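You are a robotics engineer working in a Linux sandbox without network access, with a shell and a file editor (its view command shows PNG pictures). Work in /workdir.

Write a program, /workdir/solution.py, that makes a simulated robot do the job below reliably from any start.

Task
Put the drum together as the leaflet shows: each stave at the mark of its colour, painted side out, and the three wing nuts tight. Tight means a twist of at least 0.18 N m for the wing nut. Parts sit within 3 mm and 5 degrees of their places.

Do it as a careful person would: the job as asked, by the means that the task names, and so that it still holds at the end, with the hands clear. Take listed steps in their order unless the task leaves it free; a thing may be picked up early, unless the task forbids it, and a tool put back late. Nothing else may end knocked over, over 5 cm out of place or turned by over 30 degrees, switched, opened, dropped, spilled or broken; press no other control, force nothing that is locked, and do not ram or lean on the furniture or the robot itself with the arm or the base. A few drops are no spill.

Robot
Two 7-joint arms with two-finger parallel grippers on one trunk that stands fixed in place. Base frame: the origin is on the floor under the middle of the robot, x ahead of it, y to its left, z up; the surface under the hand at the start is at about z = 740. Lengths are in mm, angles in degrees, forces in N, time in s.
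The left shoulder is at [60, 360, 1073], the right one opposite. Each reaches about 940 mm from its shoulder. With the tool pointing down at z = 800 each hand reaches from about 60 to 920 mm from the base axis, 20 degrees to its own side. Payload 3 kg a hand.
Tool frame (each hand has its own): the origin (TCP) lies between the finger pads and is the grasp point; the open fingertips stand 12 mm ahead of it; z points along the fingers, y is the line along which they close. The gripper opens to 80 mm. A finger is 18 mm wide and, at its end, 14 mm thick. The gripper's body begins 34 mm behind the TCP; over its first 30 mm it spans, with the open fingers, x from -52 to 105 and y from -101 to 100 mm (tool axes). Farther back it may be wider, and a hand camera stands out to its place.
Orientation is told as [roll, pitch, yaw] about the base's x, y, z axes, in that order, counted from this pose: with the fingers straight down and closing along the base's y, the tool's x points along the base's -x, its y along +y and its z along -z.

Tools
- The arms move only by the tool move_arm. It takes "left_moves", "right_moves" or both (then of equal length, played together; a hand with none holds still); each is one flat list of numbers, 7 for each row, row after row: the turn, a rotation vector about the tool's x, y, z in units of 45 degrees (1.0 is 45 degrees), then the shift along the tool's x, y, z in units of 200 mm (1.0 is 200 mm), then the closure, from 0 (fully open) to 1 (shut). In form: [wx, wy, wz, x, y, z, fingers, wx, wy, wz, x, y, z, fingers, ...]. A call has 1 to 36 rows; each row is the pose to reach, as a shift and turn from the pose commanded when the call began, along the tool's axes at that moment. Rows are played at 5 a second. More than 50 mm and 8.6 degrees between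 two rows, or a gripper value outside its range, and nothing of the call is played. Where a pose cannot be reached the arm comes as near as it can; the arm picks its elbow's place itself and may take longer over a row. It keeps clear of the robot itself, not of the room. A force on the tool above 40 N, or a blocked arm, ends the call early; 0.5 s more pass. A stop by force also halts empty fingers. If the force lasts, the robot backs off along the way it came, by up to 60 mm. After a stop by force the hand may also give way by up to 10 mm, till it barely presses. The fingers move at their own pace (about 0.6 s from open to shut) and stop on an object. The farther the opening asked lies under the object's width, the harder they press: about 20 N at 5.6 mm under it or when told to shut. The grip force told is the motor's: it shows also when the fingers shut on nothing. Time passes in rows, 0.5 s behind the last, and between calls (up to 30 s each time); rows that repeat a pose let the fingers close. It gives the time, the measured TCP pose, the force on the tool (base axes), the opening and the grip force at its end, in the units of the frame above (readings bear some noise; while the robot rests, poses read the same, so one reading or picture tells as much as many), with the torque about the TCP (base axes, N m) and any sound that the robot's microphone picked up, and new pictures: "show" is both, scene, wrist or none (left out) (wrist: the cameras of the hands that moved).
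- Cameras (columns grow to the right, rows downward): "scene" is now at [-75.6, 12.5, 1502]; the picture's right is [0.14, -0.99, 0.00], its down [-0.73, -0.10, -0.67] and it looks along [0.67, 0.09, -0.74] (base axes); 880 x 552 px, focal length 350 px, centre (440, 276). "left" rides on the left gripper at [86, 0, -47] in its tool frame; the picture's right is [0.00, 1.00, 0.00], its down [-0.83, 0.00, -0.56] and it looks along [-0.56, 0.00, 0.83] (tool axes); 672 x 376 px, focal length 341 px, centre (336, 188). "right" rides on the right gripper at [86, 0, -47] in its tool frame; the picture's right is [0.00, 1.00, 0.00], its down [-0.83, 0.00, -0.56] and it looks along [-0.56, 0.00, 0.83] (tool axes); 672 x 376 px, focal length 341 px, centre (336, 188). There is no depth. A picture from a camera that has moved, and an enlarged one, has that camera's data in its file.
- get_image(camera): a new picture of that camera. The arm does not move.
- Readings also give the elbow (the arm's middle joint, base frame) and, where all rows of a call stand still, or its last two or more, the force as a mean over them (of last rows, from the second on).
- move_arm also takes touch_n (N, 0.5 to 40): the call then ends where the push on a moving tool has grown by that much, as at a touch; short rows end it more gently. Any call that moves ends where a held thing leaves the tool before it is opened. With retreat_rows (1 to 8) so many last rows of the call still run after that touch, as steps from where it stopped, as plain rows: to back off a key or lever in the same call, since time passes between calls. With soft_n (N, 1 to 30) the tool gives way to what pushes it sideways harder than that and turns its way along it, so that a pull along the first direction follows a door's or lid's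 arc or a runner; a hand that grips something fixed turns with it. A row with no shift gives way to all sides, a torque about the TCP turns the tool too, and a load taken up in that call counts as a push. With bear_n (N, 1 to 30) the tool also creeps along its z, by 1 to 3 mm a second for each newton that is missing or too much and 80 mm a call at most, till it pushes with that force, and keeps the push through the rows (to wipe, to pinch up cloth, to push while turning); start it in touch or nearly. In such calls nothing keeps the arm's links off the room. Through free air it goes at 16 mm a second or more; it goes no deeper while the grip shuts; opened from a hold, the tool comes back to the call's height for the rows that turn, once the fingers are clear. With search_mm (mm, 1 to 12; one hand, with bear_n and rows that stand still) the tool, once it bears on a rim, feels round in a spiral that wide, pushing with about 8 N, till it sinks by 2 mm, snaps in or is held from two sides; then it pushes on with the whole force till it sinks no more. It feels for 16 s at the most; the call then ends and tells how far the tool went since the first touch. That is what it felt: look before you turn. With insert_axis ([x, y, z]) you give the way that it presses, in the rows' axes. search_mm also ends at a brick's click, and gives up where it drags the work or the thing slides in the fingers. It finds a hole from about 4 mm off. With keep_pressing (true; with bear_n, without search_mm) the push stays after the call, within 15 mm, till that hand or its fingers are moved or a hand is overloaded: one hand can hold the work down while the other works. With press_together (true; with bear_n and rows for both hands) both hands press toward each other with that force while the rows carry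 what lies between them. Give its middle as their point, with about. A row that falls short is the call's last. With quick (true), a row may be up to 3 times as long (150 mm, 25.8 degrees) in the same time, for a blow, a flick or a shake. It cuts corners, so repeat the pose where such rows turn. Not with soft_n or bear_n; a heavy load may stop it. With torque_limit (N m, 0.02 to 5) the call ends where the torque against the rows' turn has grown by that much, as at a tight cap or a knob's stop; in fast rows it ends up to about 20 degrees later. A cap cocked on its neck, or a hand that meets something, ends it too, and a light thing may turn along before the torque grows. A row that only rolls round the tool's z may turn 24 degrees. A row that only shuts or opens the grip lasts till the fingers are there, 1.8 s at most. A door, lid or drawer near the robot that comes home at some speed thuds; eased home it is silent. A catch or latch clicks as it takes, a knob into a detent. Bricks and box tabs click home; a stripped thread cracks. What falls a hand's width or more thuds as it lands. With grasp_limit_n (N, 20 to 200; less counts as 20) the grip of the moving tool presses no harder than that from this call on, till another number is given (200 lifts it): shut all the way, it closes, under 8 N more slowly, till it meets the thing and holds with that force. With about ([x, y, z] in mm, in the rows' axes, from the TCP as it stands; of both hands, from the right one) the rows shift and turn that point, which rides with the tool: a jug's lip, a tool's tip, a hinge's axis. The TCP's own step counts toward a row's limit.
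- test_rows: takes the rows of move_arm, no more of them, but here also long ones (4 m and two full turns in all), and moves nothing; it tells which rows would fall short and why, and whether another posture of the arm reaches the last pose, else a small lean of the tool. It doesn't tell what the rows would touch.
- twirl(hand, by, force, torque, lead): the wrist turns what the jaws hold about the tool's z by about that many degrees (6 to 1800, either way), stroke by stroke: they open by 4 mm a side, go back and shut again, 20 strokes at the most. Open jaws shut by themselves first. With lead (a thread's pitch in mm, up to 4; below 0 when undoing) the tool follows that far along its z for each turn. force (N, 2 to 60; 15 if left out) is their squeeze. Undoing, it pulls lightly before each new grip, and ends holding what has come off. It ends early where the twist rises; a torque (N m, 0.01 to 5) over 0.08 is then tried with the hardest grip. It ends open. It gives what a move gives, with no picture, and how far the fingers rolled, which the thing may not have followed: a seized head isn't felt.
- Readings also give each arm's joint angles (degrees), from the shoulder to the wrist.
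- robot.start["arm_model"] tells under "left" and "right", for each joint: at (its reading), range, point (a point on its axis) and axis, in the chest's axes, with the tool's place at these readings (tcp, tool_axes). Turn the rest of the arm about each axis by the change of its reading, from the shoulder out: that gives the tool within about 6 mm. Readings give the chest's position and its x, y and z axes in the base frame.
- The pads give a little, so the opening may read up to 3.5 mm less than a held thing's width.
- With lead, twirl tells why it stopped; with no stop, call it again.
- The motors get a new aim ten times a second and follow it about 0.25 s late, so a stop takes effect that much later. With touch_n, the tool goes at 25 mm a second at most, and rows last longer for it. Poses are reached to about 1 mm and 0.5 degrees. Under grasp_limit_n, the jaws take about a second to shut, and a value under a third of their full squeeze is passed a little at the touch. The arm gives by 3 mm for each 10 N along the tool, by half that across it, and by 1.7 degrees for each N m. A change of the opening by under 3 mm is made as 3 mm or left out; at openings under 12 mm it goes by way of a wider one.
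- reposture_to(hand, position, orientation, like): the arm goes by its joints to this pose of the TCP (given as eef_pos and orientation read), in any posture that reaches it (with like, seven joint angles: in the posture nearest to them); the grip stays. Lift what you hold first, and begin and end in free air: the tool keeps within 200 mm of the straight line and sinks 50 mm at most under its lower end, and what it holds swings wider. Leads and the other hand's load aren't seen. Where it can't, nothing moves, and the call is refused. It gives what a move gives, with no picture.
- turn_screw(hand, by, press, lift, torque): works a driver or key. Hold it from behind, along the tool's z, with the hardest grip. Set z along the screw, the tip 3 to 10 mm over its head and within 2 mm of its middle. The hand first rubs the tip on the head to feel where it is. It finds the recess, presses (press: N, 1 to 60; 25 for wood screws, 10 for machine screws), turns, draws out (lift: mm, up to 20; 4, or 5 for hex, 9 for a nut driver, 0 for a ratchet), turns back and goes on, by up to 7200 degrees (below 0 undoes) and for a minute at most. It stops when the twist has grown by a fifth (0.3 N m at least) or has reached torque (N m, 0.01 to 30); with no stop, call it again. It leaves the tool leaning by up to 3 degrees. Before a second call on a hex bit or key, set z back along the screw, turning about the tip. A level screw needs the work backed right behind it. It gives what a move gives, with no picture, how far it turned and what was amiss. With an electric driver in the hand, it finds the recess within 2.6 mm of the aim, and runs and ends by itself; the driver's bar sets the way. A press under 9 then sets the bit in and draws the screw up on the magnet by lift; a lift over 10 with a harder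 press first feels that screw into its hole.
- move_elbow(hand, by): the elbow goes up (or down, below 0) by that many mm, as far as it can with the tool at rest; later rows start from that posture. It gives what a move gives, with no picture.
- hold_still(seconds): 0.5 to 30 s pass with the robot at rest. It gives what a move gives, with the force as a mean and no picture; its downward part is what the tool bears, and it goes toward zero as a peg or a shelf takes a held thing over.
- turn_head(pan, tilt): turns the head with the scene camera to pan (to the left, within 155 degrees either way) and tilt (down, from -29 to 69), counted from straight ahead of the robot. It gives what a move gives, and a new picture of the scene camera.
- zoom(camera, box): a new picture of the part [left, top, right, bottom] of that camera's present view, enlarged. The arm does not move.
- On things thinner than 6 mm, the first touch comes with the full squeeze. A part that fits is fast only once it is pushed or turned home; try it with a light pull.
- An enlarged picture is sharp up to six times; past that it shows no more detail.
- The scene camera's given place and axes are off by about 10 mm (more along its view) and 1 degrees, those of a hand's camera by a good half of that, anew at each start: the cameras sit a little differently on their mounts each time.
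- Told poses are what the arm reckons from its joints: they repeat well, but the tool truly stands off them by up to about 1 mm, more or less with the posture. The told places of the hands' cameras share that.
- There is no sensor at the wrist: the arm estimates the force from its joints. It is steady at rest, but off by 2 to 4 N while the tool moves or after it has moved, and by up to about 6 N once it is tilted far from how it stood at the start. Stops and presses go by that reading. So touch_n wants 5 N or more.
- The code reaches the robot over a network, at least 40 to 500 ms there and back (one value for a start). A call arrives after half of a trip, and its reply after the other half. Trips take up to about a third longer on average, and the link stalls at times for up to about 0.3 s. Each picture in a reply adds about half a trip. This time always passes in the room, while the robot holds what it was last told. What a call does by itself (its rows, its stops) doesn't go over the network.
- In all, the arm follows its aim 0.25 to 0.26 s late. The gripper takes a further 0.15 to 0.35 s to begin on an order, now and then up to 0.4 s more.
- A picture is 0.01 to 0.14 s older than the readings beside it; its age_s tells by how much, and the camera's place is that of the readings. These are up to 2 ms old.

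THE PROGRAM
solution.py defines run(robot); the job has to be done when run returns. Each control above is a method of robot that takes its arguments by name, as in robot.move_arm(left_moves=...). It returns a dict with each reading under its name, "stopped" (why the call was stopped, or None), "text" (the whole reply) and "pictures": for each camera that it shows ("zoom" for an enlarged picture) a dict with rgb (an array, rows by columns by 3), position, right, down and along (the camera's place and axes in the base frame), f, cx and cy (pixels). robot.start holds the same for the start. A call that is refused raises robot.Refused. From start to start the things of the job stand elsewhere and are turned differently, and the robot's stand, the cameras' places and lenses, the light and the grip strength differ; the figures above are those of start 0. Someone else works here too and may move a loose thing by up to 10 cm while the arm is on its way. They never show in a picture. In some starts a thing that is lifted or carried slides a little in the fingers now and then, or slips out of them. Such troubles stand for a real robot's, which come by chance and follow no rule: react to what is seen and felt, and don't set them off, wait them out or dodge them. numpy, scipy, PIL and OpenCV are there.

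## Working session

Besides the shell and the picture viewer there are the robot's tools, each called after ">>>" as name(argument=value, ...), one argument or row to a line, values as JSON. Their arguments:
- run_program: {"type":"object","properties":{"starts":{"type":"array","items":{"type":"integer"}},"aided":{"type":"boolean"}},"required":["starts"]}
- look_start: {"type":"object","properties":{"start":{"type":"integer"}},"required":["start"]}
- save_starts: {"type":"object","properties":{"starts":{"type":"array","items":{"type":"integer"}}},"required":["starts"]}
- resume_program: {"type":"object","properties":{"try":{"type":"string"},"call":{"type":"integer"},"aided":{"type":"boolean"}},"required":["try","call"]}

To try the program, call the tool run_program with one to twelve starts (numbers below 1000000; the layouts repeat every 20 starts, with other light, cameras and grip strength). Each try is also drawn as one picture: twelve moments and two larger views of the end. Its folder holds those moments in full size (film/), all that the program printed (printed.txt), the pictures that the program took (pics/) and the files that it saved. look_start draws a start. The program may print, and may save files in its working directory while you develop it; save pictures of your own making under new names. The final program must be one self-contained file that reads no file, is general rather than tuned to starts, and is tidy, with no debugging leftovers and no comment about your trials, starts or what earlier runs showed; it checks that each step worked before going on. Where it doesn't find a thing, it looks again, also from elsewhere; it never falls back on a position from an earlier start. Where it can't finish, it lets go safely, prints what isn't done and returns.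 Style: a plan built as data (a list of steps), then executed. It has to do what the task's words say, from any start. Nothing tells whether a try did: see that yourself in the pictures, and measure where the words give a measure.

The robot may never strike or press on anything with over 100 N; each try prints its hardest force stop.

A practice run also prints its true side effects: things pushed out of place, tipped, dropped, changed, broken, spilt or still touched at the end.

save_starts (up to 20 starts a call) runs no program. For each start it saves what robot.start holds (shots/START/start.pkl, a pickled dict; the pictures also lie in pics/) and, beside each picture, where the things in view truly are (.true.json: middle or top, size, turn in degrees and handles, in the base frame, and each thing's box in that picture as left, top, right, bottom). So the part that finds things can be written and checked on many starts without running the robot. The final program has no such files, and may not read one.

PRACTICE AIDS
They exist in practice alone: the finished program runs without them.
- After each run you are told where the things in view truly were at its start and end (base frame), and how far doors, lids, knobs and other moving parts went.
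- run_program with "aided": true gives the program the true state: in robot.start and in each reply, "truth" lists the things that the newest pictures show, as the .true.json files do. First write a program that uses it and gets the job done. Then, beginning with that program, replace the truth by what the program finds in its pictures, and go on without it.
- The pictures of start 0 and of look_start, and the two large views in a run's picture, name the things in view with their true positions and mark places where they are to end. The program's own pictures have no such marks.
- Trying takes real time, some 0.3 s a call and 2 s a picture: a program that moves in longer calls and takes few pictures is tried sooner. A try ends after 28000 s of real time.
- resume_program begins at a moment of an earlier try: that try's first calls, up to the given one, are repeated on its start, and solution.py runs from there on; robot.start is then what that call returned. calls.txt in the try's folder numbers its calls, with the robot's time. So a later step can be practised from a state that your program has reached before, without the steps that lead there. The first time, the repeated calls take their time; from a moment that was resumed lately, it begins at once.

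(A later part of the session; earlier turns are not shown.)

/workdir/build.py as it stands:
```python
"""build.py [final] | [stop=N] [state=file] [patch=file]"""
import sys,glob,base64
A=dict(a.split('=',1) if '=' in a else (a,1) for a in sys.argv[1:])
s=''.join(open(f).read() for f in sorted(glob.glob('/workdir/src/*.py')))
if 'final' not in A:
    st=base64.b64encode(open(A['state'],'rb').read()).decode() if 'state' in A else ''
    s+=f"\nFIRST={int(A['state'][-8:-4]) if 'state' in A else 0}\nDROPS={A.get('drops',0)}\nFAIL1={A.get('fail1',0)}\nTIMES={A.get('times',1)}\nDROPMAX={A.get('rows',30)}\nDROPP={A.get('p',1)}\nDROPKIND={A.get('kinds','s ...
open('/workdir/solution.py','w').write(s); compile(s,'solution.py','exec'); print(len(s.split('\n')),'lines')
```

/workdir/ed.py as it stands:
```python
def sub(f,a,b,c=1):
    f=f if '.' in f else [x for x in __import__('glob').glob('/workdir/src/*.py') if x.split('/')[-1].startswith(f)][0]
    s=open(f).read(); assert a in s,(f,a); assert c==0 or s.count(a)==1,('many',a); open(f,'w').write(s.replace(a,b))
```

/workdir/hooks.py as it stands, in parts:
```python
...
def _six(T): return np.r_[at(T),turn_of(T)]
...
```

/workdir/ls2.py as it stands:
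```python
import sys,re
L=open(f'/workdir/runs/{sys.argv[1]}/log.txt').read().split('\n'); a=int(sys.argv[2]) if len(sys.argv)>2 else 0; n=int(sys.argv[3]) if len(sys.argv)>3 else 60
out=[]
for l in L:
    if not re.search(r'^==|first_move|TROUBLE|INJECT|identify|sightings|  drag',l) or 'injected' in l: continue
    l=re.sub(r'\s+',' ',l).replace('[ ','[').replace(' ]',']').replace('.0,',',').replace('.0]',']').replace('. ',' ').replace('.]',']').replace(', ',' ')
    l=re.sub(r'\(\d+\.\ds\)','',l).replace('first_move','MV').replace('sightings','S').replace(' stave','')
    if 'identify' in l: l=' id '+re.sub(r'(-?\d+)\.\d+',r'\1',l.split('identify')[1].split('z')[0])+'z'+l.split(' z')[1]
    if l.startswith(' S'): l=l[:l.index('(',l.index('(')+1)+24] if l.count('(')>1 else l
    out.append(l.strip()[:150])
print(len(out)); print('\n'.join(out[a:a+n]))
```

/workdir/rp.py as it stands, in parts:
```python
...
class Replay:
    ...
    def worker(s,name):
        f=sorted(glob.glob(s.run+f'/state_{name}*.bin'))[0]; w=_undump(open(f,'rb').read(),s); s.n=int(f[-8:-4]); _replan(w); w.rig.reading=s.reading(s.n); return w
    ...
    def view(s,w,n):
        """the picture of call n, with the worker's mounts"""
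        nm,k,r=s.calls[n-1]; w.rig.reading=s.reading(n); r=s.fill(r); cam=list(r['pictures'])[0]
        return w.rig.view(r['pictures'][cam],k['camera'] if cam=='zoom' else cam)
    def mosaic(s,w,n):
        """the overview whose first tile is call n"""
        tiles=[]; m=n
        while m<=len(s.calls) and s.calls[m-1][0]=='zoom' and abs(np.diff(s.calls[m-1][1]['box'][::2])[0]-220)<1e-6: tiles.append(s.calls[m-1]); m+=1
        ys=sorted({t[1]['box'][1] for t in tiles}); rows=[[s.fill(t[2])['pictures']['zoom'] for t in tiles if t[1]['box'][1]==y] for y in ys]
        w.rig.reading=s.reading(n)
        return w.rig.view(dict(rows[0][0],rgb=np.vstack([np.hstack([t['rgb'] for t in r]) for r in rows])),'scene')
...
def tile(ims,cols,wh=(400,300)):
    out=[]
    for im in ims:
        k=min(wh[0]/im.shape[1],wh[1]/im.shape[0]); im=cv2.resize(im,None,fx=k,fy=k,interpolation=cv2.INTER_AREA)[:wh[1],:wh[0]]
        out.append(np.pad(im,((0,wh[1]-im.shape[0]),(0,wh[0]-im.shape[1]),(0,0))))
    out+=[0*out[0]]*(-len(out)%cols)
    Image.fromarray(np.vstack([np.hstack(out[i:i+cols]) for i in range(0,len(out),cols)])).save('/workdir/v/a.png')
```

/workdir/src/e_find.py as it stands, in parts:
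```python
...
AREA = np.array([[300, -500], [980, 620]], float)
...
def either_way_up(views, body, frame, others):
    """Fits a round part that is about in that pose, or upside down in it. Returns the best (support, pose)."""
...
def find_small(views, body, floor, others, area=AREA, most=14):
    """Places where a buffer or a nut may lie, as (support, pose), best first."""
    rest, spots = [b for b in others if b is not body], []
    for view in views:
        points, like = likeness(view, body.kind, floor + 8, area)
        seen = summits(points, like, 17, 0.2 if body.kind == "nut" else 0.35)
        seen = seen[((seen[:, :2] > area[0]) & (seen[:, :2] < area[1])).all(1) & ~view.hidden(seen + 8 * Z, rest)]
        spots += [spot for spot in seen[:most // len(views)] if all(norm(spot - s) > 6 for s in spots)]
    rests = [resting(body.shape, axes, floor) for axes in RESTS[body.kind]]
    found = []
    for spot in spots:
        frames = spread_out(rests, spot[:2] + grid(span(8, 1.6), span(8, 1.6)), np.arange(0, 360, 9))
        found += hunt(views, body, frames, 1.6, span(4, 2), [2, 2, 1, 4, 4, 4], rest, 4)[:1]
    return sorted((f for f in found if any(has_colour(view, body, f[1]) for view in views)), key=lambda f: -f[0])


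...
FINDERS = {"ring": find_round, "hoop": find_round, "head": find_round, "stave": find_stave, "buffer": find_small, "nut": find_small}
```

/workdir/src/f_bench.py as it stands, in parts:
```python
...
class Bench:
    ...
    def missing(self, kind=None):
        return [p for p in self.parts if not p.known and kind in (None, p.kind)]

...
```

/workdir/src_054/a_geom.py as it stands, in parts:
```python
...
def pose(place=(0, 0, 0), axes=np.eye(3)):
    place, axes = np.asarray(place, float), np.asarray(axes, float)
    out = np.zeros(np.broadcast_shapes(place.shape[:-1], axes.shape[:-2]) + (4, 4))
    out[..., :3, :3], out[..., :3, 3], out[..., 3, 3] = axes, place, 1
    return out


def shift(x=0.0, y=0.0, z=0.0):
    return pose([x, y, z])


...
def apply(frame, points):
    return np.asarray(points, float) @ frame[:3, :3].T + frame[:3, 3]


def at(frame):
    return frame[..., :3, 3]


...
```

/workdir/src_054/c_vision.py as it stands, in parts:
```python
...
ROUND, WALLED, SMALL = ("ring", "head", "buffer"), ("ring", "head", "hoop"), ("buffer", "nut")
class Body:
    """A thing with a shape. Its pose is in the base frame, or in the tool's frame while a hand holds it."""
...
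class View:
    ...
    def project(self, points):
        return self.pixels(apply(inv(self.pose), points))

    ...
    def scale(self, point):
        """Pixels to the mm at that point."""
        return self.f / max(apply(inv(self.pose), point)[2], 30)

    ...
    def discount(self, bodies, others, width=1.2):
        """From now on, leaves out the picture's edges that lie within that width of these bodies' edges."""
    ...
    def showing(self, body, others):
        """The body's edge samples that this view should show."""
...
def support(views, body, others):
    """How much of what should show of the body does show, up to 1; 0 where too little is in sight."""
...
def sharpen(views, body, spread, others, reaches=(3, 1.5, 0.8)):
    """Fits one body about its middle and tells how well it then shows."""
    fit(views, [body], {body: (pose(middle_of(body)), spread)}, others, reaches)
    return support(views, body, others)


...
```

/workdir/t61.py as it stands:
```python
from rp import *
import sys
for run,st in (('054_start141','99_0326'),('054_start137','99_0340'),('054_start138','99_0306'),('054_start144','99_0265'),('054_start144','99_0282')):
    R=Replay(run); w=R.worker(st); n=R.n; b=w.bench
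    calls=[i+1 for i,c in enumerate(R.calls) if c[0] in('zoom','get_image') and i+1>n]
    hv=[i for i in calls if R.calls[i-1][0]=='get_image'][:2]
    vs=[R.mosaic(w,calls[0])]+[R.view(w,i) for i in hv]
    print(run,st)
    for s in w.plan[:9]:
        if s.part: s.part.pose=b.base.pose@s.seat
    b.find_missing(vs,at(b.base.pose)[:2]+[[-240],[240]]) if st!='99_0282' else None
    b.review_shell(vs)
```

```bash
cd /workdir && cat dv.py | head -40; cat > t62.py <<'E'
from rp import *
import sys
ims=[]
for run,st in (('054_start138','99_0306'),('054_start137','99_0340')):
    R=Replay(run); w=R.worker(st); n=R.n; b=w.bench
    calls=[i+1 for i,c in enumerate(R.calls) if c[0] in('zoom','get_image') and i+1>n]
    hv=[i for i in calls if R.calls[i-1][0]=='get_image'][:2]
    vs=[R.mosaic(w,calls[0])]+[R.view(w,i) for i in hv]
    ring=b.missing('ring')[0]; ring.pose=b.base.pose@shift(z=140)
    others=b.bodies; ring.known=True
    print(sharpen(vs,ring,[2]*6,others),_six(ring.pose),[round(support([v],ring,others),2) for v in vs])
    for v in vs: v.discount(others,others)
    print([round(support([v],ring,others),2) for v in vs])
    for v in vs: v.discount(others,b.bodies)
    print([round(support([v],ring,others),2) for v in vs])
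    for v in vs:
        c=v.project(at(ring.pose)); r=100*v.scale(at(ring.pose))
        x0,y0=np.maximum(np.int32(c-r),0); x1,y1=np.int32(c+r)
        im=cv2.resize(v.rgb[y0:y1,x0:x1],None,fx=2,fy=2); e=v.showing(ring,others)
        for p in (v.project(apply(ring.pose,e[:,0]))-[x0,y0])*2: cv2.circle(im,tuple(np.int32(p)),1,(0,255,0),-1)
        ims.append(im)
tile(ims,3,(620,520))
E
python t62.py
```

```text
import json, glob, time, pickle, sys, os
from PIL import Image
for _f in sorted(glob.glob('/workdir/src/*.py')): exec(compile(open(_f).read(),_f,'exec'))
import dev
from dev import load, save, mosaic_of
np.set_printoptions(precision=2,suppress=True,linewidth=170)
def overlay(v,bodies,others=(),s=2,crop=True,col=(0,255,0),pad=25,maxw=1000,fingers=False):
    pts=[]
    for b in list(bodies)+(v.fingers if fingers else []):
        e=v.showing(b,list(others)+list(bodies)); pts.append(v.project(apply(v.carrier(b)@b.pose,e[:,0])))
    pts=np.concatenate(pts); lo=np.zeros(2,int); hi=v.size
    if crop and len(pts): lo=np.maximum(pts.min(0)-pad,0).astype(int); hi=np.minimum(pts.max(0)+pad,v.size).astype(int)
    s=maxw/max(hi[0]-lo[0],(hi[1]-lo[1])*1.2)
    im=cv2.resize(v.rgb[lo[1]:hi[1],lo[0]:hi[0]],None,fx=s,fy=s,interpolation=cv2.INTER_CUBIC)
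    im=(255*(im/255.)**.75).astype(np.uint8)
    for u in pts: cv2.circle(im,tuple(np.round(((u-lo)*s-.5)*16).astype(int).tolist()),18,col,-1,cv2.LINE_AA,4)
    return im
def mount(e):
    m=Mount(); m.pose=pose(e[:3],turn(e[3:6])); return m
def six(T): return np.r_[at(T),turn_of(T)]
NOM=pose([86,0,-47.2],np.column_stack([[0,1,0],[-.8274,0,-.5616],[-.5616,0,.8274]]))
def hview(f,m,w=None):
    c=load(f); v=View(c,m); h='left' if 'left' in f else 'right'
    return View(c,m,{h:v.told@inv(NOM)},{h:w} if w is not None else None)
def tune(make,P,data,refit=None,reaches=(2,1.5,1,.7,.7,.7)):
    """data: list of (view, body, others); make(**P)->shape"""
    keys=list(P)
    for reach in reaches:
        sh=make(**P)
        for v,b,o in data: b.shape=sh
        if refit: refit()
        D=[]
        for k in keys:
            s2=make(**{**P,k:P[k]+1e-4}); D.append((s2.edges[:,0]-sh.edges[:,0])/1e-4)
        D=np.stack(D,1); idx={tuple(e[:2].ravel().round(6)):i for i,e in enumerate(sh.edges)}
        A=[];B=[];W=[]
        for v,b,o in data:
            e=v.showing(b,o)
            if not len(e): continue
            ii=[idx[tuple(x[:2].ravel().round(6))] for x in e]Traceback (most recent call last):
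  File "/workdir/t62.py", line 11, in <module>
    print(sharpen(vs,ring,[2]*6,others),_six(ring.pose),[round(support([v],ring,others),2) for v in vs])
                                        ^^^^
NameError: name '_six' is not defined. Did you mean: 'six'?
```

```bash
cd /workdir && sed -i 's/_six(/six(/' t62.py && python t62.py
```

```text
0.6296141577548668 [630.63 104.75 878.68   0.06  -0.35  -1.18] [0.66, 0.63, 0.59]
[0.55, 0.45, 0.43]
[0.64, 0.62, 0.55]
0.5992335653477197 [579.22  54.41 878.88   0.02  -0.3    0.65] [0.65, 0.63, 0.52]
[0.57, 0.5, 0.42]
[0.65, 0.62, 0.5]
```

View /workdir/v/a.png

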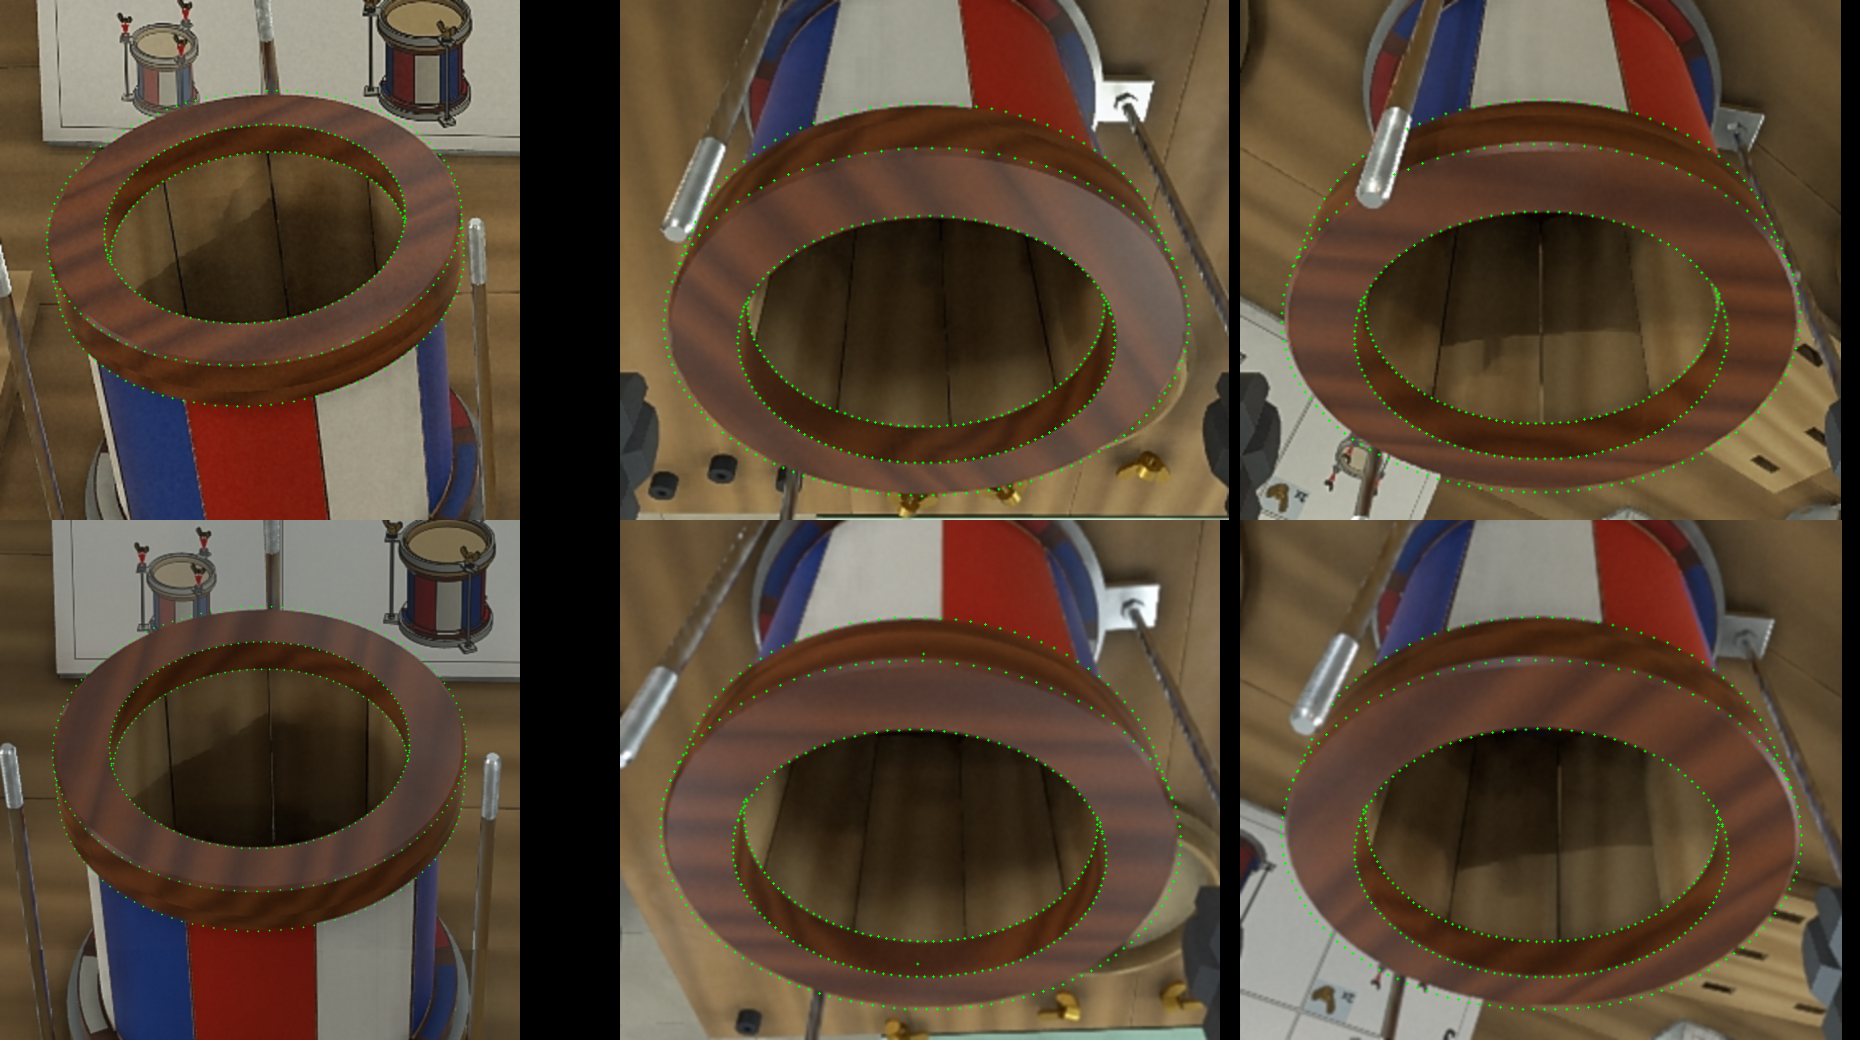

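```bash
cd /workdir && cat > e1.py <<'E'
from ed import sub
sub('f_', '''        for view in views:
            view.discount(self.bodies if part.kind not in SMALL and len(views) > 1 else [], self.bodies)
        found = FINDERS[part.kind](views, part, floor, self.bodies, np.clip(area, *AREA))
''', '''        known = self.bodies if part.kind not in SMALL and len(views) > 1 else []
        for view in views:
            view.discount(known, known)
        found = FINDERS[part.kind](views, part, floor, self.bodies, np.clip(area, *AREA))
        if found and known and part.kind in WALLED:
            for view in views:
                view.discount(known, known + [Body(part.kind, part.shape, found[0][1])])
            found[0] = either_way_up(views, part, found[0][1], known)
''')
E
python e1.py; python build.py && python t61.py 2>&1 | grep -v review_shell | cut -c1-220
```

```text
2736 lines
054_start141 99_0326
  sightings ring 3 area [584.  55.] [(0.64, [563.0, 25.0, 909.0]), (0.31, [562.0, 25.0, 907.0]), (0.23, [562.0, 30.0, 913.0]), (0.19, [556.0, 30.0, 908.0])] (16.9s)
  identify ring [560.92  21.19 900.63 -26.75  12.39  -7.53] z [0.24 0.43 0.87] y [ 0.08  0.89 -0.46] (0.0s)
  find_missing [('ring', [561.0, 21.0, 901.0, -27.0, 12.0, -8.0])] (16.9s)
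054_start137 99_0340
  sightings ring 3 area [580.  54.] [(0.6, [579.0, 54.0, 889.0]), (0.5, [579.0, 54.0, 889.0]), (0.5, [579.0, 54.0, 889.0]), (0.17, [652.0, -146.0, 771.0])] (18.8s)
  identify ring [579.23  54.42 878.86  -0.01  -0.31  14.25] z [-0.01 -0.    1.  ] y [-0.25  0.97 -0.  ] (0.0s)
  find_missing [('ring', [579.0, 54.0, 879.0, -0.0, -0.0, 14.0])] (18.8s)
054_start138 99_0306
  sightings ring 3 area [630. 105.] [(0.61, [631.0, 105.0, 888.0]), (0.49, [630.0, 105.0, 888.0]), (0.48, [631.0, 105.0, 888.0]), (0.3, [629.0, 105.0, 888.0])] (18.7s)
  identify ring [630.59 104.75 878.7    0.04  -0.3   13.92] z [-0.01 -0.    1.  ] y [-0.24  0.97  0.  ] (0.0s)
  find_missing [('ring', [631.0, 105.0, 879.0, 0.0, -0.0, 14.0])] (18.7s)
054_start144 99_0265
  sightings ring 3 area [578.  95.] [(0.62, [575.0, 83.0, 893.0]), (0.54, [575.0, 83.0, 893.0]), (0.54, [575.0, 83.0, 893.0]), (0.27, [575.0, 83.0, 889.0])] (18.1s)
  identify ring [575.18  83.4  883.4    4.04  -0.81  -0.44] z [-0.01 -0.07  1.  ] y [0.01 1.   0.07] (0.0s)
  find_missing [('ring', [575.0, 83.0, 883.0, 4.0, -1.0, -0.0])] (18.1s)
054_start144 99_0282
```

```bash
cd /workdir && python build.py state=runs/054_start141/state_99_0326.bin stop=10
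```

```text
2736 lines
```

>>> resume_program(
  try="runs/054_start141",
  call=326,
)

```text
start 141: the program ran to its end; ended at 765 s after 28 calls; force stops 0; side effects: none; picture: runs/055_start141/film.png
truly, at the start (base frame, mm): drum base middle [598.0, 55.0, 840.0], turned -90.0 degrees; red stave middle [635.0, 384.0, 814.0], turned -92.0 degrees; white stave middle [678.0, 305.0, 814.0], turned -92.0 degrees; blue stave middle [721.0, 225.0, 814.0], turned -92.0 degrees; red stave middle [675.0, 227.0, 814.0], turned -92.0 degrees; white stave middle [727.0, 381.0, 814.0], turned -92.0 degrees; blue stave middle [632.0, 306.0, 814.0], turned -92.0 degrees; red stave middle [724.0, 303.0, 814.0], turned -92.0 degrees; white stave middle [629.0, 228.0, 814.0], turned -92.0 degrees; blue stave middle [681.0, 383.0, 814.0], turned -92.0 degrees; bearing ring middle [477.0, -169.0, 750.0], turned 93.0 degrees; drum head middle [675.0, -150.0, 751.0], turned -90.0 degrees; tension hoop middle [483.0, 324.0, 748.0], turned -90.0 degrees; buffer middle [482.0, -291.0, 746.0], turned -161.0 degrees; buffer middle [401.0, -306.0, 746.0], turned -173.0 degrees; buffer middle [523.0, -333.0, 746.0], turned 19.0 degrees
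truly, at the end (base frame, mm): drum base middle [598.0, 55.0, 840.0], turned -90.0 degrees; red stave middle [616.0, 111.0, 820.0], turned 150.0 degrees; white stave middle [535.0, 14.0, 820.0], turned -50.0 degrees; blue stave middle [535.0, 97.0, 820.0], turned -130.0 degrees; red stave middle [616.0, -1.0, 820.0], turned 30.0 degrees; white stave middle [645.0, 33.0, 820.0], turned 70.0 degrees; blue stave middle [573.0, -8.0, 820.0], turned -10.0 degrees; red stave middle [519.0, 55.0, 820.0], turned -90.0 degrees; white stave middle [573.0, 119.0, 820.0], turned -170.0 degrees; blue stave middle [645.0, 77.0, 820.0], turned 110.0 degrees; bearing ring middle [584.0, 55.0, 889.0], turned -12.0 degrees; drum head middle [675.0, -150.0, 751.0], turned -90.0 degrees; tension hoop middle [483.0, 324.0, 748.0], turned -90.0 degrees; buffer middle [482.0, -291.0, 746.0], turned -161.0 degrees; buffer middle [401.0, -306.0, 746.0], turned -173.0 degrees; buffer middle [523.0, -333.0, 746.0], turned 19.0 degrees
```

```bash
cd /workdir && python ls2.py 055_start141 0 30 | cut -c1-200; python build.py drops=1 kinds=ring,head,hoop times=2 stop=12 rows=22
```

```text
6
== survey call 326 t 700.3
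S ring 3 area [584 55] [(0.64 [563 25 909]) (0.3 [565 27 914]) (0.19
id  ring [561 20 900 -23 17 14] z [0.24 0.43 0.87] y [-0.31 0.88 -0.35]
== step 9 ring call 335 t 719.1
MV ring [561 21 901 -24 18 15] 0.85 left grasp [-65 -17 21 -0 -0 -75] seat
== step 10 head call 354 t 763.8
2736 lines
```

>>> run_program(
  starts=[141,137,138,144,142,140],
)

```text
start 141: the program ran to its end; ended at 1635 s after 540 calls; force stops 0; side effects: none; picture: runs/056_start141/film.png
truly, at the start (base frame, mm): drum base middle [598.0, 55.0, 840.0], turned -90.0 degrees; red stave middle [635.0, 384.0, 814.0], turned -92.0 degrees; white stave middle [678.0, 305.0, 814.0], turned -92.0 degrees; blue stave middle [721.0, 225.0, 814.0], turned -92.0 degrees; red stave middle [675.0, 227.0, 814.0], turned -92.0 degrees; white stave middle [727.0, 381.0, 814.0], turned -92.0 degrees; blue stave middle [632.0, 306.0, 814.0], turned -92.0 degrees; red stave middle [724.0, 303.0, 814.0], turned -92.0 degrees; white stave middle [629.0, 228.0, 814.0], turned -92.0 degrees; blue stave middle [681.0, 383.0, 814.0], turned -92.0 degrees; bearing ring middle [477.0, -169.0, 750.0], turned 93.0 degrees; drum head middle [675.0, -150.0, 751.0], turned -90.0 degrees; tension hoop middle [483.0, 324.0, 748.0], turned -90.0 degrees; buffer middle [482.0, -291.0, 746.0], turned -161.0 degrees; buffer middle [401.0, -306.0, 746.0], turned -173.0 degrees; buffer middle [523.0, -333.0, 746.0], turned 19.0 degrees
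truly, at the end (base frame, mm): drum base middle [598.0, 55.0, 840.0], turned -90.0 degrees; white stave middle [534.0, 14.0, 820.0], turned -51.0 degrees; blue stave middle [535.0, 97.0, 820.0], turned -130.0 degrees; blue stave middle [572.0, -8.0, 820.0], turned -11.0 degrees; red stave middle [519.0, 55.0, 820.0], turned -90.0 degrees; white stave middle [573.0, 119.0, 820.0], turned -170.0 degrees; bearing ring middle [584.0, 54.0, 889.0], turned 78.0 degrees; drum head middle [584.0, 55.0, 905.0], turned -75.0 degrees; tension hoop middle [483.0, 324.0, 748.0], turned -90.0 degrees; buffer middle [482.0, -291.0, 746.0], turned -161.0 degrees; buffer middle [401.0, -306.0, 746.0], turned -173.0 degrees; buffer middle [523.0, -333.0, 746.0], turned 19.0 degrees; wing nut middle [588.0, -272.0, 748.0], turned -93.0 degrees; wing nut middle [672.0, -302.0, 752.0], turned -58.0 degrees; wing nut middle [731.0, -281.0, 748.0], turned 113.0 degrees; red lunch pot middle [446.0, 670.0, 767.0], turned -90.0 degrees
injected drop
injected drop
injected drop
the ring is not to be found
the ring is not to be found
the ring is not to be found
the ring is not to be found
the ring is not to be found
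Not done: ring, hoop, buffer, buffer, buffer, nut, nut, nut, running down of the nuts, tightening of the nuts

start 137: the program ran to its end; ended at 1437 s after 636 calls; force stops 0; side effects: none; picture: runs/056_start137/film.png
truly, at the start (base frame, mm): drum base middle [594.0, 55.0, 840.0], turned -90.0 degrees; red stave middle [647.0, 384.0, 814.0], turned -76.0 degrees; white stave middle [711.0, 320.0, 814.0], turned -76.0 degrees; blue stave middle [775.0, 256.0, 814.0], turned -76.0 degrees; red stave middle [731.0, 244.0, 814.0], turned -76.0 degrees; white stave middle [737.0, 407.0, 814.0], turned -76.0 degrees; blue stave middle [667.0, 308.0, 814.0], turned -76.0 degrees; red stave middle [756.0, 331.0, 814.0], turned -76.0 degrees; white stave middle [686.0, 233.0, 814.0], turned -76.0 degrees; blue stave middle [692.0, 395.0, 814.0], turned -76.0 degrees; bearing ring middle [458.0, -157.0, 750.0], turned -80.0 degrees; drum head middle [672.0, -160.0, 751.0], turned -87.0 degrees; tension hoop middle [494.0, 316.0, 748.0], turned -60.0 degrees; buffer middle [391.0, 5.0, 746.0], turned -178.0 degrees; buffer middle [394.0, 46.0, 746.0], turned 121.0 degrees; buffer middle [396.0, -312.0, 746.0], turned -49.0 degrees
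truly, at the end (base frame, mm): drum base middle [594.0, 55.0, 840.0], turned -90.0 degrees; red stave middle [612.0, 110.0, 820.0], turned 151.0 degrees; white stave middle [531.0, 13.0, 820.0], turned -50.0 degrees; blue stave middle [569.0, -9.0, 820.0], turned -10.0 degrees; red stave middle [515.0, 54.0, 820.0], turned -91.0 degrees; blue stave middle [531.0, 95.0, 820.0], turned -130.0 degrees; white stave middle [569.0, 118.0, 820.0], turned -170.0 degrees; bearing ring middle [580.0, 53.0, 890.0], turned 102.0 degrees; drum head middle [579.0, 53.0, 905.0], turned 52.0 degrees; tension hoop middle [593.0, 53.0, 911.0], turned -90.0 degrees; buffer middle [391.0, 5.0, 746.0], turned -178.0 degrees; buffer middle [394.0, 46.0, 746.0], turned 121.0 degrees; buffer middle [396.0, -312.0, 746.0], turned -49.0 degrees; wing nut middle [523.0, -331.0, 748.0], turned 136.0 degrees; wing nut middle [651.0, -300.0, 748.0], turned -117.0 degrees; wing nut middle [741.0, -292.0, 748.0], turned 123.0 degrees
injected drop
injected drop
injected drop
injected drop
injected drop
injected drop

start 138: the program ran to its end; ended at 1666 s after 706 calls; force stops 0; side effects: none; picture: runs/056_start138/film.png
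truly, at the start (base frame, mm): drum base middle [644.0, 105.0, 840.0], turned -90.0 degrees; red stave middle [657.0, 427.0, 814.0], turned -92.0 degrees; white stave middle [700.0, 347.0, 814.0], turned -92.0 degrees; blue stave middle [742.0, 267.0, 814.0], turned -92.0 degrees; red stave middle [696.0, 269.0, 814.0], turned -92.0 degrees; white stave middle [749.0, 423.0, 814.0], turned -92.0 degrees; blue stave middle [654.0, 349.0, 814.0], turned -92.0 degrees; red stave middle [746.0, 345.0, 814.0], turned -92.0 degrees; white stave middle [650.0, 271.0, 814.0], turned -92.0 degrees; blue stave middle [703.0, 425.0, 814.0], turned -92.0 degrees; bearing ring middle [534.0, -101.0, 750.0], turned -87.0 degrees; drum head middle [725.0, -100.0, 751.0], turned -90.0 degrees; tension hoop middle [544.0, 367.0, 748.0], turned -60.0 degrees; buffer middle [535.0, -237.0, 746.0], turned -145.0 degrees; buffer middle [437.0, -247.0, 746.0], turned -148.0 degrees; buffer middle [486.0, -223.0, 746.0], turned 33.0 degrees
truly, at the end (base frame, mm): drum base middle [644.0, 105.0, 840.0], turned -90.0 degrees; white stave middle [581.0, 64.0, 820.0], turned -50.0 degrees; blue stave middle [581.0, 147.0, 820.0], turned -130.0 degrees; blue stave middle [619.0, 42.0, 820.0], turned -10.0 degrees; red stave middle [566.0, 105.0, 820.0], turned -90.0 degrees; white stave middle [619.0, 169.0, 820.0], turned -170.0 degrees; bearing ring middle [632.0, 105.0, 890.0], turned -15.0 degrees; drum head middle [631.0, 104.0, 905.0], turned 1.0 degrees; tension hoop middle [643.0, 105.0, 911.0], turned -90.0 degrees; buffer middle [535.0, -237.0, 746.0], turned -145.0 degrees; buffer middle [437.0, -247.0, 746.0], turned -148.0 degrees; buffer middle [486.0, -223.0, 746.0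], turned 33.0 degrees; wing nut middle [628.0, -260.0, 748.0], turned 168.0 degrees; wing nut middle [701.0, -243.0, 748.0], turned -153.0 degrees; wing nut middle [805.0, -217.0, 748.0], turned -7.0 degrees; stave board middle [701.0, 347.0, 750.0], turned -92.0 degrees
injected drop
injected drop
the white stave is not to be found
injected drop
injected drop
injected drop
injected drop

start 144: the program ran to its end; ended at 956 s after 450 calls; force stops 0; side effects: tambora ring was dropped, not set down; tambora head was dropped, not set down; tambora hoop was dropped, not set down; picture: runs/056_start144/film.png
truly, at the start (base frame, mm): drum base middle [576.0, 108.0, 840.0], turned 4.0 degrees; red stave middle [658.0, 425.0, 814.0], turned -86.0 degrees; white stave middle [709.0, 350.0, 814.0], turned -86.0 degrees; blue stave middle [761.0, 276.0, 814.0], turned -86.0 degrees; red stave middle [715.0, 272.0, 814.0], turned -86.0 degrees; white stave middle [750.0, 431.0, 814.0], turned -86.0 degrees; blue stave middle [664.0, 347.0, 814.0], turned -86.0 degrees; red stave middle [755.0, 353.0, 814.0], turned -86.0 degrees; white stave middle [669.0, 269.0, 814.0], turned -86.0 degrees; blue stave middle [704.0, 428.0, 814.0], turned -86.0 degrees; bearing ring middle [513.0, -131.0, 750.0], turned -82.0 degrees; drum head middle [709.0, -111.0, 751.0], turned -93.0 degrees; tension hoop middle [508.0, 364.0, 748.0], turned 5.0 degrees; buffer middle [483.0, -259.0, 746.0], turned -51.0 degrees; buffer middle [527.0, -274.0, 746.0], turned -11.0 degrees; buffer middle [597.0, -264.0, 746.0], turned 176.0 degrees
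truly, at the end (base frame, mm): drum base middle [576.0, 108.0, 840.0], turned 4.0 degrees; red stave middle [519.0, 122.0, 820.0], turned -116.0 degrees; blue stave middle [550.0, 153.0, 820.0], turned -155.0 degrees; white stave middle [595.0, 157.0, 820.0], turned 165.0 degrees; blue stave middle [539.0, 43.0, 820.0], turned -36.0 degrees; red stave middle [582.0, 31.0, 820.0], turned 4.0 degrees; white stave middle [515.0, 79.0, 820.0], turned -77.0 degrees; bearing ring middle [578.0, 94.0, 890.0], turned 11.0 degrees; drum head middle [579.0, 94.0, 905.0], turned -90.0 degrees; tension hoop middle [577.0, 108.0, 911.0], turned 4.0 degrees; buffer middle [483.0, -259.0, 746.0], turned -51.0 degrees; buffer middle [527.0, -274.0, 746.0], turned -11.0 degrees; buffer middle [597.0, -264.0, 746.0], turned 176.0 degrees; wing nut middle [635.0, -237.0, 752.0], turned -90.0 degrees; wing nut middle [842.0, -181.0, 748.0], turned -50.0 degrees; wing nut middle [688.0, -249.0, 748.0], turned -13.0 degrees
injected drop
injected drop
injected drop
injected drop
injected drop
injected drop

start 142: the program ran to its end; ended at 2641 s after 887 calls; force stops 0; side effects: none; picture: runs/056_start142/film.png
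truly, at the start (base frame, mm): drum base middle [644.0, 5.0, 840.0], turned -90.0 degrees; red stave middle [662.0, 340.0, 814.0], turned -88.0 degrees; white stave middle [710.0, 263.0, 814.0], turned -88.0 degrees; blue stave middle [759.0, 187.0, 814.0], turned -88.0 degrees; red stave middle [713.0, 185.0, 814.0], turned -88.0 degrees; white stave middle [754.0, 343.0, 814.0], turned -88.0 degrees; blue stave middle [664.0, 262.0, 814.0], turned -88.0 degrees; red stave middle [756.0, 265.0, 814.0], turned -88.0 degrees; white stave middle [667.0, 184.0, 814.0], turned -88.0 degrees; blue stave middle [708.0, 341.0, 814.0], turned -88.0 degrees; bearing ring middle [509.0, -199.0, 750.0], turned -92.0 degrees; drum head middle [725.0, -200.0, 751.0], turned -90.0 degrees; tension hoop middle [551.0, 268.0, 748.0], turned -65.0 degrees; buffer middle [689.0, -379.0, 746.0], turned -172.0 degrees; buffer middle [619.0, -331.0, 746.0], turned -56.0 degrees; buffer middle [459.0, 31.0, 746.0], turned 86.0 degrees
truly, at the end (base frame, mm): drum base middle [644.0, 5.0, 840.0], turned -90.0 degrees; red stave middle [662.0, 62.0, 820.0], turned 150.0 degrees; white stave middle [580.0, -36.0, 820.0], turned -50.0 degrees; blue stave middle [619.0, -59.0, 820.0], turned -10.0 degrees; red stave middle [662.0, -51.0, 820.0], turned 31.0 degrees; white stave middle [691.0, -17.0, 820.0], turned 70.0 degrees; blue stave middle [580.0, 47.0, 820.0], turned -131.0 degrees; red stave middle [565.0, 5.0, 820.0], turned -90.0 degrees; white stave middle [619.0, 69.0, 820.0], turned -170.0 degrees; blue stave middle [690.0, 28.0, 820.0], turned 110.0 degrees; bearing ring middle [505.0, -196.0, 750.0], turned -130.0 degrees; drum head middle [725.0, -200.0, 751.0],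 turned -90.0 degrees; tension hoop middle [551.0, 268.0, 748.0], turned -65.0 degrees; buffer middle [689.0, -379.0, 746.0], turned -172.0 degrees; buffer middle [619.0, -331.0, 746.0], turned -56.0 degrees; buffer middle [459.0, 31.0, 746.0], turned 86.0 degrees
injected drop
injected drop
the white stave is not to be found
the white stave is not to be found
the white stave is not to be found
the white stave is not to be found
Not done: white stave, ring, head, hoop, buffer, buffer, buffer, nut, nut, nut, running down of the nuts, tightening of the nuts

start 140: the program ran to its end; ended at 902 s after 444 calls; force stops 1, the hardest at 47 N; side effects: none; picture: runs/056_start140/film.png
truly, at the start (base frame, mm): drum base middle [644.0, 5.0, 840.0], turned -90.0 degrees; red stave middle [709.0, 332.0, 814.0], turned -89.0 degrees; white stave middle [757.0, 255.0, 814.0], turned -89.0 degrees; blue stave middle [805.0, 178.0, 814.0], turned -89.0 degrees; red stave middle [759.0, 177.0, 814.0], turned -89.0 degrees; white stave middle [801.0, 334.0, 814.0], turned -89.0 degrees; blue stave middle [711.0, 254.0, 814.0], turned -89.0 degrees; red stave middle [803.0, 256.0, 814.0], turned -89.0 degrees; white stave middle [713.0, 176.0, 814.0], turned -89.0 degrees; blue stave middle [755.0, 333.0, 814.0], turned -89.0 degrees; bearing ring middle [538.0, -213.0, 750.0], turned -95.0 degrees; drum head middle [754.0, -229.0, 751.0], turned -95.0 degrees; tension hoop middle [544.0, 266.0, 748.0], turned -60.0 degrees; buffer middle [421.0, -178.0, 746.0], turned -21.0 degrees; buffer middle [482.0, 12.0, 746.0], turned -109.0 degrees; buffer middle [473.0, -97.0, 746.0], turned 31.0 degrees
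truly, at the end (base frame, mm): drum base middle [644.0, 5.0, 840.0], turned -90.0 degrees; white stave middle [581.0, -36.0, 820.0], turned -50.0 degrees; blue stave middle [619.0, -58.0, 820.0], turned -10.0 degrees; red stave middle [566.0, 5.0, 820.0], turned -91.0 degrees; blue stave middle [581.0, 47.0, 820.0], turned -130.0 degrees; white stave middle [619.0, 68.0, 820.0], turned -170.0 degrees; bearing ring middle [631.0, 6.0, 890.0], turned -135.0 degrees; drum head middle [632.0, 6.0, 905.0], turned -25.0 degrees; tension hoop middle [643.0, 5.0, 911.0], turned -91.0 degrees; buffer middle [421.0, -178.0, 746.0], turned -21.0 degrees; buffer middle [482.0, 12.0, 746.0], turned -109.0 degrees; buffer middle [473.0, -97.0, 746.0], turned 31.0 degrees; wing nut middle [564.0, -340.0, 748.0], turned 9.0 degrees; wing nut middle [656.0, -361.0, 748.0], turned 24.0 degrees; wing nut middle [750.0, -369.0, 748.0], turned 126.0 degrees; stave board middle [758.0, 255.0, 750.0], turned -89.0 degrees
the left arm fell short: stopped in row 3 (left hand): the force on the tool passed its limit at 47 N (the readings are from after the stop); the commanded pose is now the measured one
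injected drop
injected drop
injected drop
injected drop
injected drop
```

```bash
cd /workdir && for s in 141 138 142; do echo == $s; n=$(grep -n "INJECT" runs/056_start$s/log.txt | head -1 | cut -d: -f1); sed -n "$n,\$p" runs/056_start$s/log.txt | grep -E "INJECT|survey|review|TROUBLE|identify|spot ring|first_move" | awk '!s[$0]++' | head -24 | cut -c1-330; done; grep -B12 -A3 -m1 "fell short" runs/056_start140/log.txt | cut -c1-250
```

```text
== 141
INJECT [ 408.5 -172.1  968.5]
!! TROUBLE injected drop
== survey call 278 t 555.5
  review ['ring'] (0.5s)
  identify ring [ 477.9  -167.7   739.38   -0.     -0.4    -4.05] z [-0.01  0.    1.  ] y [0.07 1.   0.  ] (0.0s)
  review_shell False [('b', 0.55, ['b', 'bbb']), ('r', 0.56, ['', 'rrr']), ('w', 0.54, ['w', 'www']), ('r', 0.47, ['rr', 'rrr']), ('w', 0.57, ['ww', 'www']), ('b', 0.57, ['b', 'bbb']), ('w', 0.62, ['', 'www']), ('b', 0.51, ['', 'bbb']), ('r', 0.57, ['r', 'rrr'])] (0.6s)
  survey +++++++++----------- [] (10.9s)
  first_move ring [ 478. -168.  739.   -0.   -0.   -4.] 0.6 left grasp [-65. -17.  21.  -0.  -0. -75.] seat  (0.6s)
  spot ring 0.66 at [ 475.8  -167.81  739.72] moved [-2.09 -0.11  0.35] [-0.09  0.2  -0.  ] (0.1s)
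INJECT [491.5   7.  995.1]
== survey call 294 t 605.4
  review ['ring'] (1.1s)
  identify ring [546.89 -26.3  813.26  64.14 -36.31   2.5 ] z [-0.45 -0.85  0.28] y [-0.34  0.45  0.82] (0.0s)
  review_shell False [('b', 0.57, ['b', 'bbb']), ('r', 0.47, ['', 'rrr']), ('w', 0.54, ['w', 'www']), ('r', 0.46, ['rr', 'rrr']), ('w', 0.55, ['ww', 'www']), ('b', 0.46, ['b', 'bbb']), ('w', 0.59, ['', 'www']), ('b', 0.51, ['', 'bbb']), ('r', 0.58, ['r', 'rrr'])] (0.6s)
  survey +++++++++----------- [] (13.2s)
  first_move ring [547. -26. 813.  64. -36.   3.] 2.2 left grasp [ -65.   17.   19.  -17.  -13. -104.] ('stage', [460.0, -150.0, 739.0, -0.0, -0.0, 48.0])  (1.5s)
  spot ring 0.56 at [545.04 -26.06 813.4 ] moved [-1.84  0.25  0.14] [-0.72 -1.01 -0.  ] (0.1s)
  first_move ring [ 460. -150.  739.   -0.   -0.   48.] 0.6 left grasp [ -48.   48.   21.   -0.   -0. -135.] seat  (0.6s)
  spot ring 0.69 at [ 459.77 -150.61  739.29] moved [-0.23 -0.61 -0.06] [-0.16 -0.26  0.  ] (0.1s)
  spot ring 0.7 at [583.65  54.01 878.41] moved [ 0.38 -0.91 -0.81] [-0.27 -0.18  0.  ] (0.1s)
  first_move head [ 676. -149.  739.    0.    0.    0.] 0.45 right grasp [ 37. -64.  24.   0.  -0.  30.] seat  (0.3s)
INJECT [634.9   3.8 951.1]
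== survey call 347 t 742.0
  spot ring 0.27 at [584.55  55.26 879.41] moved [-0.25 -0.14  0.07] [ 0.56  0.02 -0.  ] (0.1s)
== 138
INJECT [571.5  71.5 993.9]
!! TROUBLE injected drop
== survey call 267 t 444.5
  review ['ring'] (0.7s)
  identify ring [608.63  70.94 900.71 -26.16  13.33  -1.71] z [0.23 0.43 0.87] y [-0.02  0.9  -0.44] (0.0s)
  review_shell False [('b', 0.36, ['b', 'www']), ('r', 0.63, ['', 'rrr']), ('w', 0.58, ['w', 'www']), ('r', 0.44, ['rr', 'w']), ('w', 0.67, ['ww', 'w']), ('b', 0.62, ['b', 'b']), ('w', 0.27, ['', 'www']), ('b', 0.59, ['', 'bbb']), ('r', 0.7, ['r', 'rrr'])] (0.7s)
  survey +++++++++----------- [] (13.8s)
  first_move ring [609.  71. 901. -26.  13.  -2.] 0.85 left grasp [-58. -34.  21.  -0.  -0. -60.] seat  (0.4s)
  spot ring 0.72 at [608.68  70.42 900.47] moved [ 0.05 -0.51 -0.24] [-0.04 -0.48  0.  ] (0.1s)
INJECT [563.4  79.4 990.6]
== survey call 285 t 487.9
  review ['ring'] (0.6s)
  identify ring [612.54  66.83 898.53 -25.79  18.58   5.51] z [0.29 0.44 0.85] y [-0.16  0.9  -0.41] (0.0s)
  review_shell True [('b', 0.27, ['b', 'bbb']), ('r', 0.48, ['', 'rrr']), ('w', 0.65, ['w', 'www']), ('r', 0.44, ['rr', '']), ('w', 0.7, ['ww', 'ww']), ('b', 0.46, ['b', 'b']), ('w', 0.32, ['www', 'www']), ('b', 0.61, ['', 'bbb']), ('r', 0.73, ['r', 'rrr'])] (0.8s)
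== survey call 296 t 503.4
  spot ring 0.68 at [612.63  66.83 898.56] moved [0.09 0.01 0.03] [ 0.04  0.15 -0.  ] (0.1s)
  review ['white stave'] (0.7s)
  spot ring 0.68 at [612.63  66.83 898.56] moved [0.09 0.01 0.03] [ 0.04  0.15 -0.  ] (0.3s)
  review ['white stave'] (0.9s)
  review ['white stave'] (1.0s)
  spot ring 0.68 at [612.63  66.83 898.56] moved [0.09 0.01 0.03] [ 0.04  0.15 -0.  ] (0.4s)
  review_shell False [('b', 0.27, ['b', 'bbb']), ('r', 0.51, ['', 'rrr']), ('w', 0.65, ['w', 'www']), ('r', 0.44, ['rr', '']), ('w', 0.68, ['ww', 'ww']), ('b', 0.51, ['b', 'b']), ('b', 0.61, ['', 'bbb']), ('r', 0.74, ['r', 'rrr'])] (0.6s)
  survey +++++-+++----------- ['white stave'] (162.5s)
  survey +++++-+++----------- ['white stave'] (177.1s)
== 142
INJECT [ 441.7 -199.7  942.5]
!! TROUBLE injected drop
== survey call 292 t 577.9
  review ['ring'] (0.6s)
  identify ring [ 509.96 -198.89  739.56   -0.12   -0.34   -4.32] z [-0.01  0.    1.  ] y [ 0.08  1.   -0.  ] (0.0s)
  review_shell False [('b', 0.66, ['', 'bbb']), ('r', 0.66, ['', 'rrr']), ('w', 0.55, ['w', 'www']), ('r', 0.52, ['rr', 'rrr']), ('w', 0.68, ['ww', 'www']), ('b', 0.66, ['b', 'bbb']), ('w', 0.74, ['', 'www']), ('b', 0.65, ['', 'bbb']), ('r', 0.6, ['r', 'rrr'])] (0.7s)
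  survey +++++++++----------- [] (13.6s)
  first_move ring [ 510. -199.  740.   -0.   -0.   -4.] 0.6 left grasp [-65. -17.  21.  -0.  -0. -75.] seat  (0.6s)
  spot ring 0.76 at [ 508.1  -198.88  739.56] moved [-1.86  0.01 -0.  ] [-0.2   0.13  0.  ] (0.1s)
INJECT [572.2  37.9 994.1]
== survey call 310 t 632.6
  identify ring [611.04 -31.94 899.3  -25.8   17.68  -2.49] z [0.3  0.42 0.85] y [-0.03  0.9  -0.43] (0.0s)
  review_shell True [('b', 0.38, ['', 'b']), ('r', 0.45, ['', 'rrr']), ('w', 0.56, ['w', 'www']), ('r', 0.49, ['rr', 'r']), ('w', 0.6, ['ww', 'ww']), ('b', 0.37, ['b', 'wbb']), ('w', 0.31, ['www', 'www']), ('b', 0.68, ['', 'bbb']), ('r', 0.64, ['r', 'rrr'])] (0.7s)
== survey call 321 t 653.0
  spot ring 0.67 at [610.95 -32.04 899.21] moved [-0.08 -0.1  -0.09] [ 0.02  0.1  -0.  ] (0.1s)
  review ['white stave'] (0.7s)
  spot ring 0.67 at [610.95 -32.04 899.21] moved [-0.08 -0.1  -0.09] [ 0.02  0.1  -0.  ] (0.4s)
  review ['white stave'] (1.0s)
  review ['white stave'] (1.1s)
  spot ring 0.67 at [610.95 -32.04 899.21] moved [-0.08 -0.1  -0.09] [ 0.02  0.1  -0.  ] (0.3s)
  review ['white stave'] (0.9s)
  review_shell False [('b', 0.38, ['', 'b']), ('r', 0.45, ['', 'rrr']), ('w', 0.55, ['w', 'www']), ('r', 0.47, ['rr', 'r']), ('w', 0.59, ['ww', 'ww']), ('b', 0.34, ['b', 'wwb']), ('b', 0.67, ['', 'bbb']), ('r', 0.65, ['r', 'rrr'])] (0.8s)
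  survey +++++-+++----------- ['white stave'] (229.5s)
  survey +++++-+++----------- ['white stave'] (242.5s)
  # 204 l 2  t 378.6 [806.4, 176.5, 874.6] [0.1, -0.1, -88.3] F [0.4, 1.9, 1.6] M [-0.02, -0.15, 0.17] w 10.1 44.2 
  # 205 l 5 {'touch_n': 14} t 380.4 [806.3, 176.5, 898.6] [0.1, -0.1, -88.3] F [0.9, 2.7, 0.5] M [-0.2, -0.02, -0.11] w 9.6 44.3 
  # 206 l 18  t 384.8 [618.1, -64.1, 1036.0] [0.0, 0.2, -10.0] F [1.3, 2.3, 0.5] M [-0.24, 0.15, 0.05] w 9.6 43.6 
  track_base [630.17   4.9  739.15   0.01  -0.02   0.03] sup [0.68, 0.6] scene off [-0.84  0.    0.14  0.   -0.02 -0.07] (0.1s)
  track_held 0.62 [0.57, 0.48] moved [ 0.45 -0.23 -0.12 -0.75  0.81 -0.08] (0.3s)
  # 209 l 2  t 387.1 [619.8, -64.0, 1027.0] [-0.5, -0.9, -9.6] F [0.3, 0.7, 0.3] M [0.25, -0.03, -0.03] w 9.6 44.1 
  # 210 l 25 {'touch_n': 7.0} t 393.2 [619.8, -64.4, 904.3] [-0.5, -0.9, -9.6] F [0.9, 2.3, 2.2] M [-0.03, 0.0, -0.14] w 9.6 43.6 ["stopped in row 25 (left hand): the force on the tool changed by as much as was asked; the commanded pose now lies on t
  track_base [630.37   4.64 739.07   0.01  -0.01   0.06] sup [0.68, 0.66] scene off [-0.92 -0.31  0.45  0.01 -0.02 -0.  ] (0.2s)
  # 213 l 3  t 395.5 [621.8, -58.4, 903.8] [-1.0, -0.6, -9.5] F [0.4, 2.2, 14.1] M [-0.29, 0.07, -0.1] w 9.6 43.6 
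  # 214 l 3  t 396.9 [622.2, -58.7, 903.7] [-1.2, -0.9, -9.5] F [-0.2, 2.8, 25.6] M [-0.27, 0.12, 0.04] w 9.4 43.8 
  # 215 l 3  t 398.2 [622.7, -58.9, 903.5] [-0.5, -1.0, -9.5] F [-0.7, 2.8, 36.6] M [-0.22, 0.2, -0.11] w 9.6 43.5 
  # 216 l 3  t 399.5 [623.0, -57.2, 901.0] [-0.9, -0.9, -9.4] F [-0.3, 3.0, 1.9] M [-0.1, -0.09, -0.01] w 9.6 43.8 ['stopped in row 3 (left hand): the force on the tool passed its limit at 47 N (the readings are from after the stop); the commanded po
!! TROUBLE the left arm fell short: stopped in row 3 (left hand): the force on the tool passed its limit at 47 N (the readings are from after the stop); the commanded pose is now the measured one
== survey call 216 t 399.5
  # 217 l 23  t 405.1 [759.3, 252.7, 900.4] [-0.5, -0.7, -87.7] F [1.5, 1.7, 2.8] M [0.11, 0.16, -0.14] w 9.6 43.6 
  track_held 0.71 [0.71] moved [ 2.15  0.77  7.71  0.39 -0.2   0.04] (0.1s)
```

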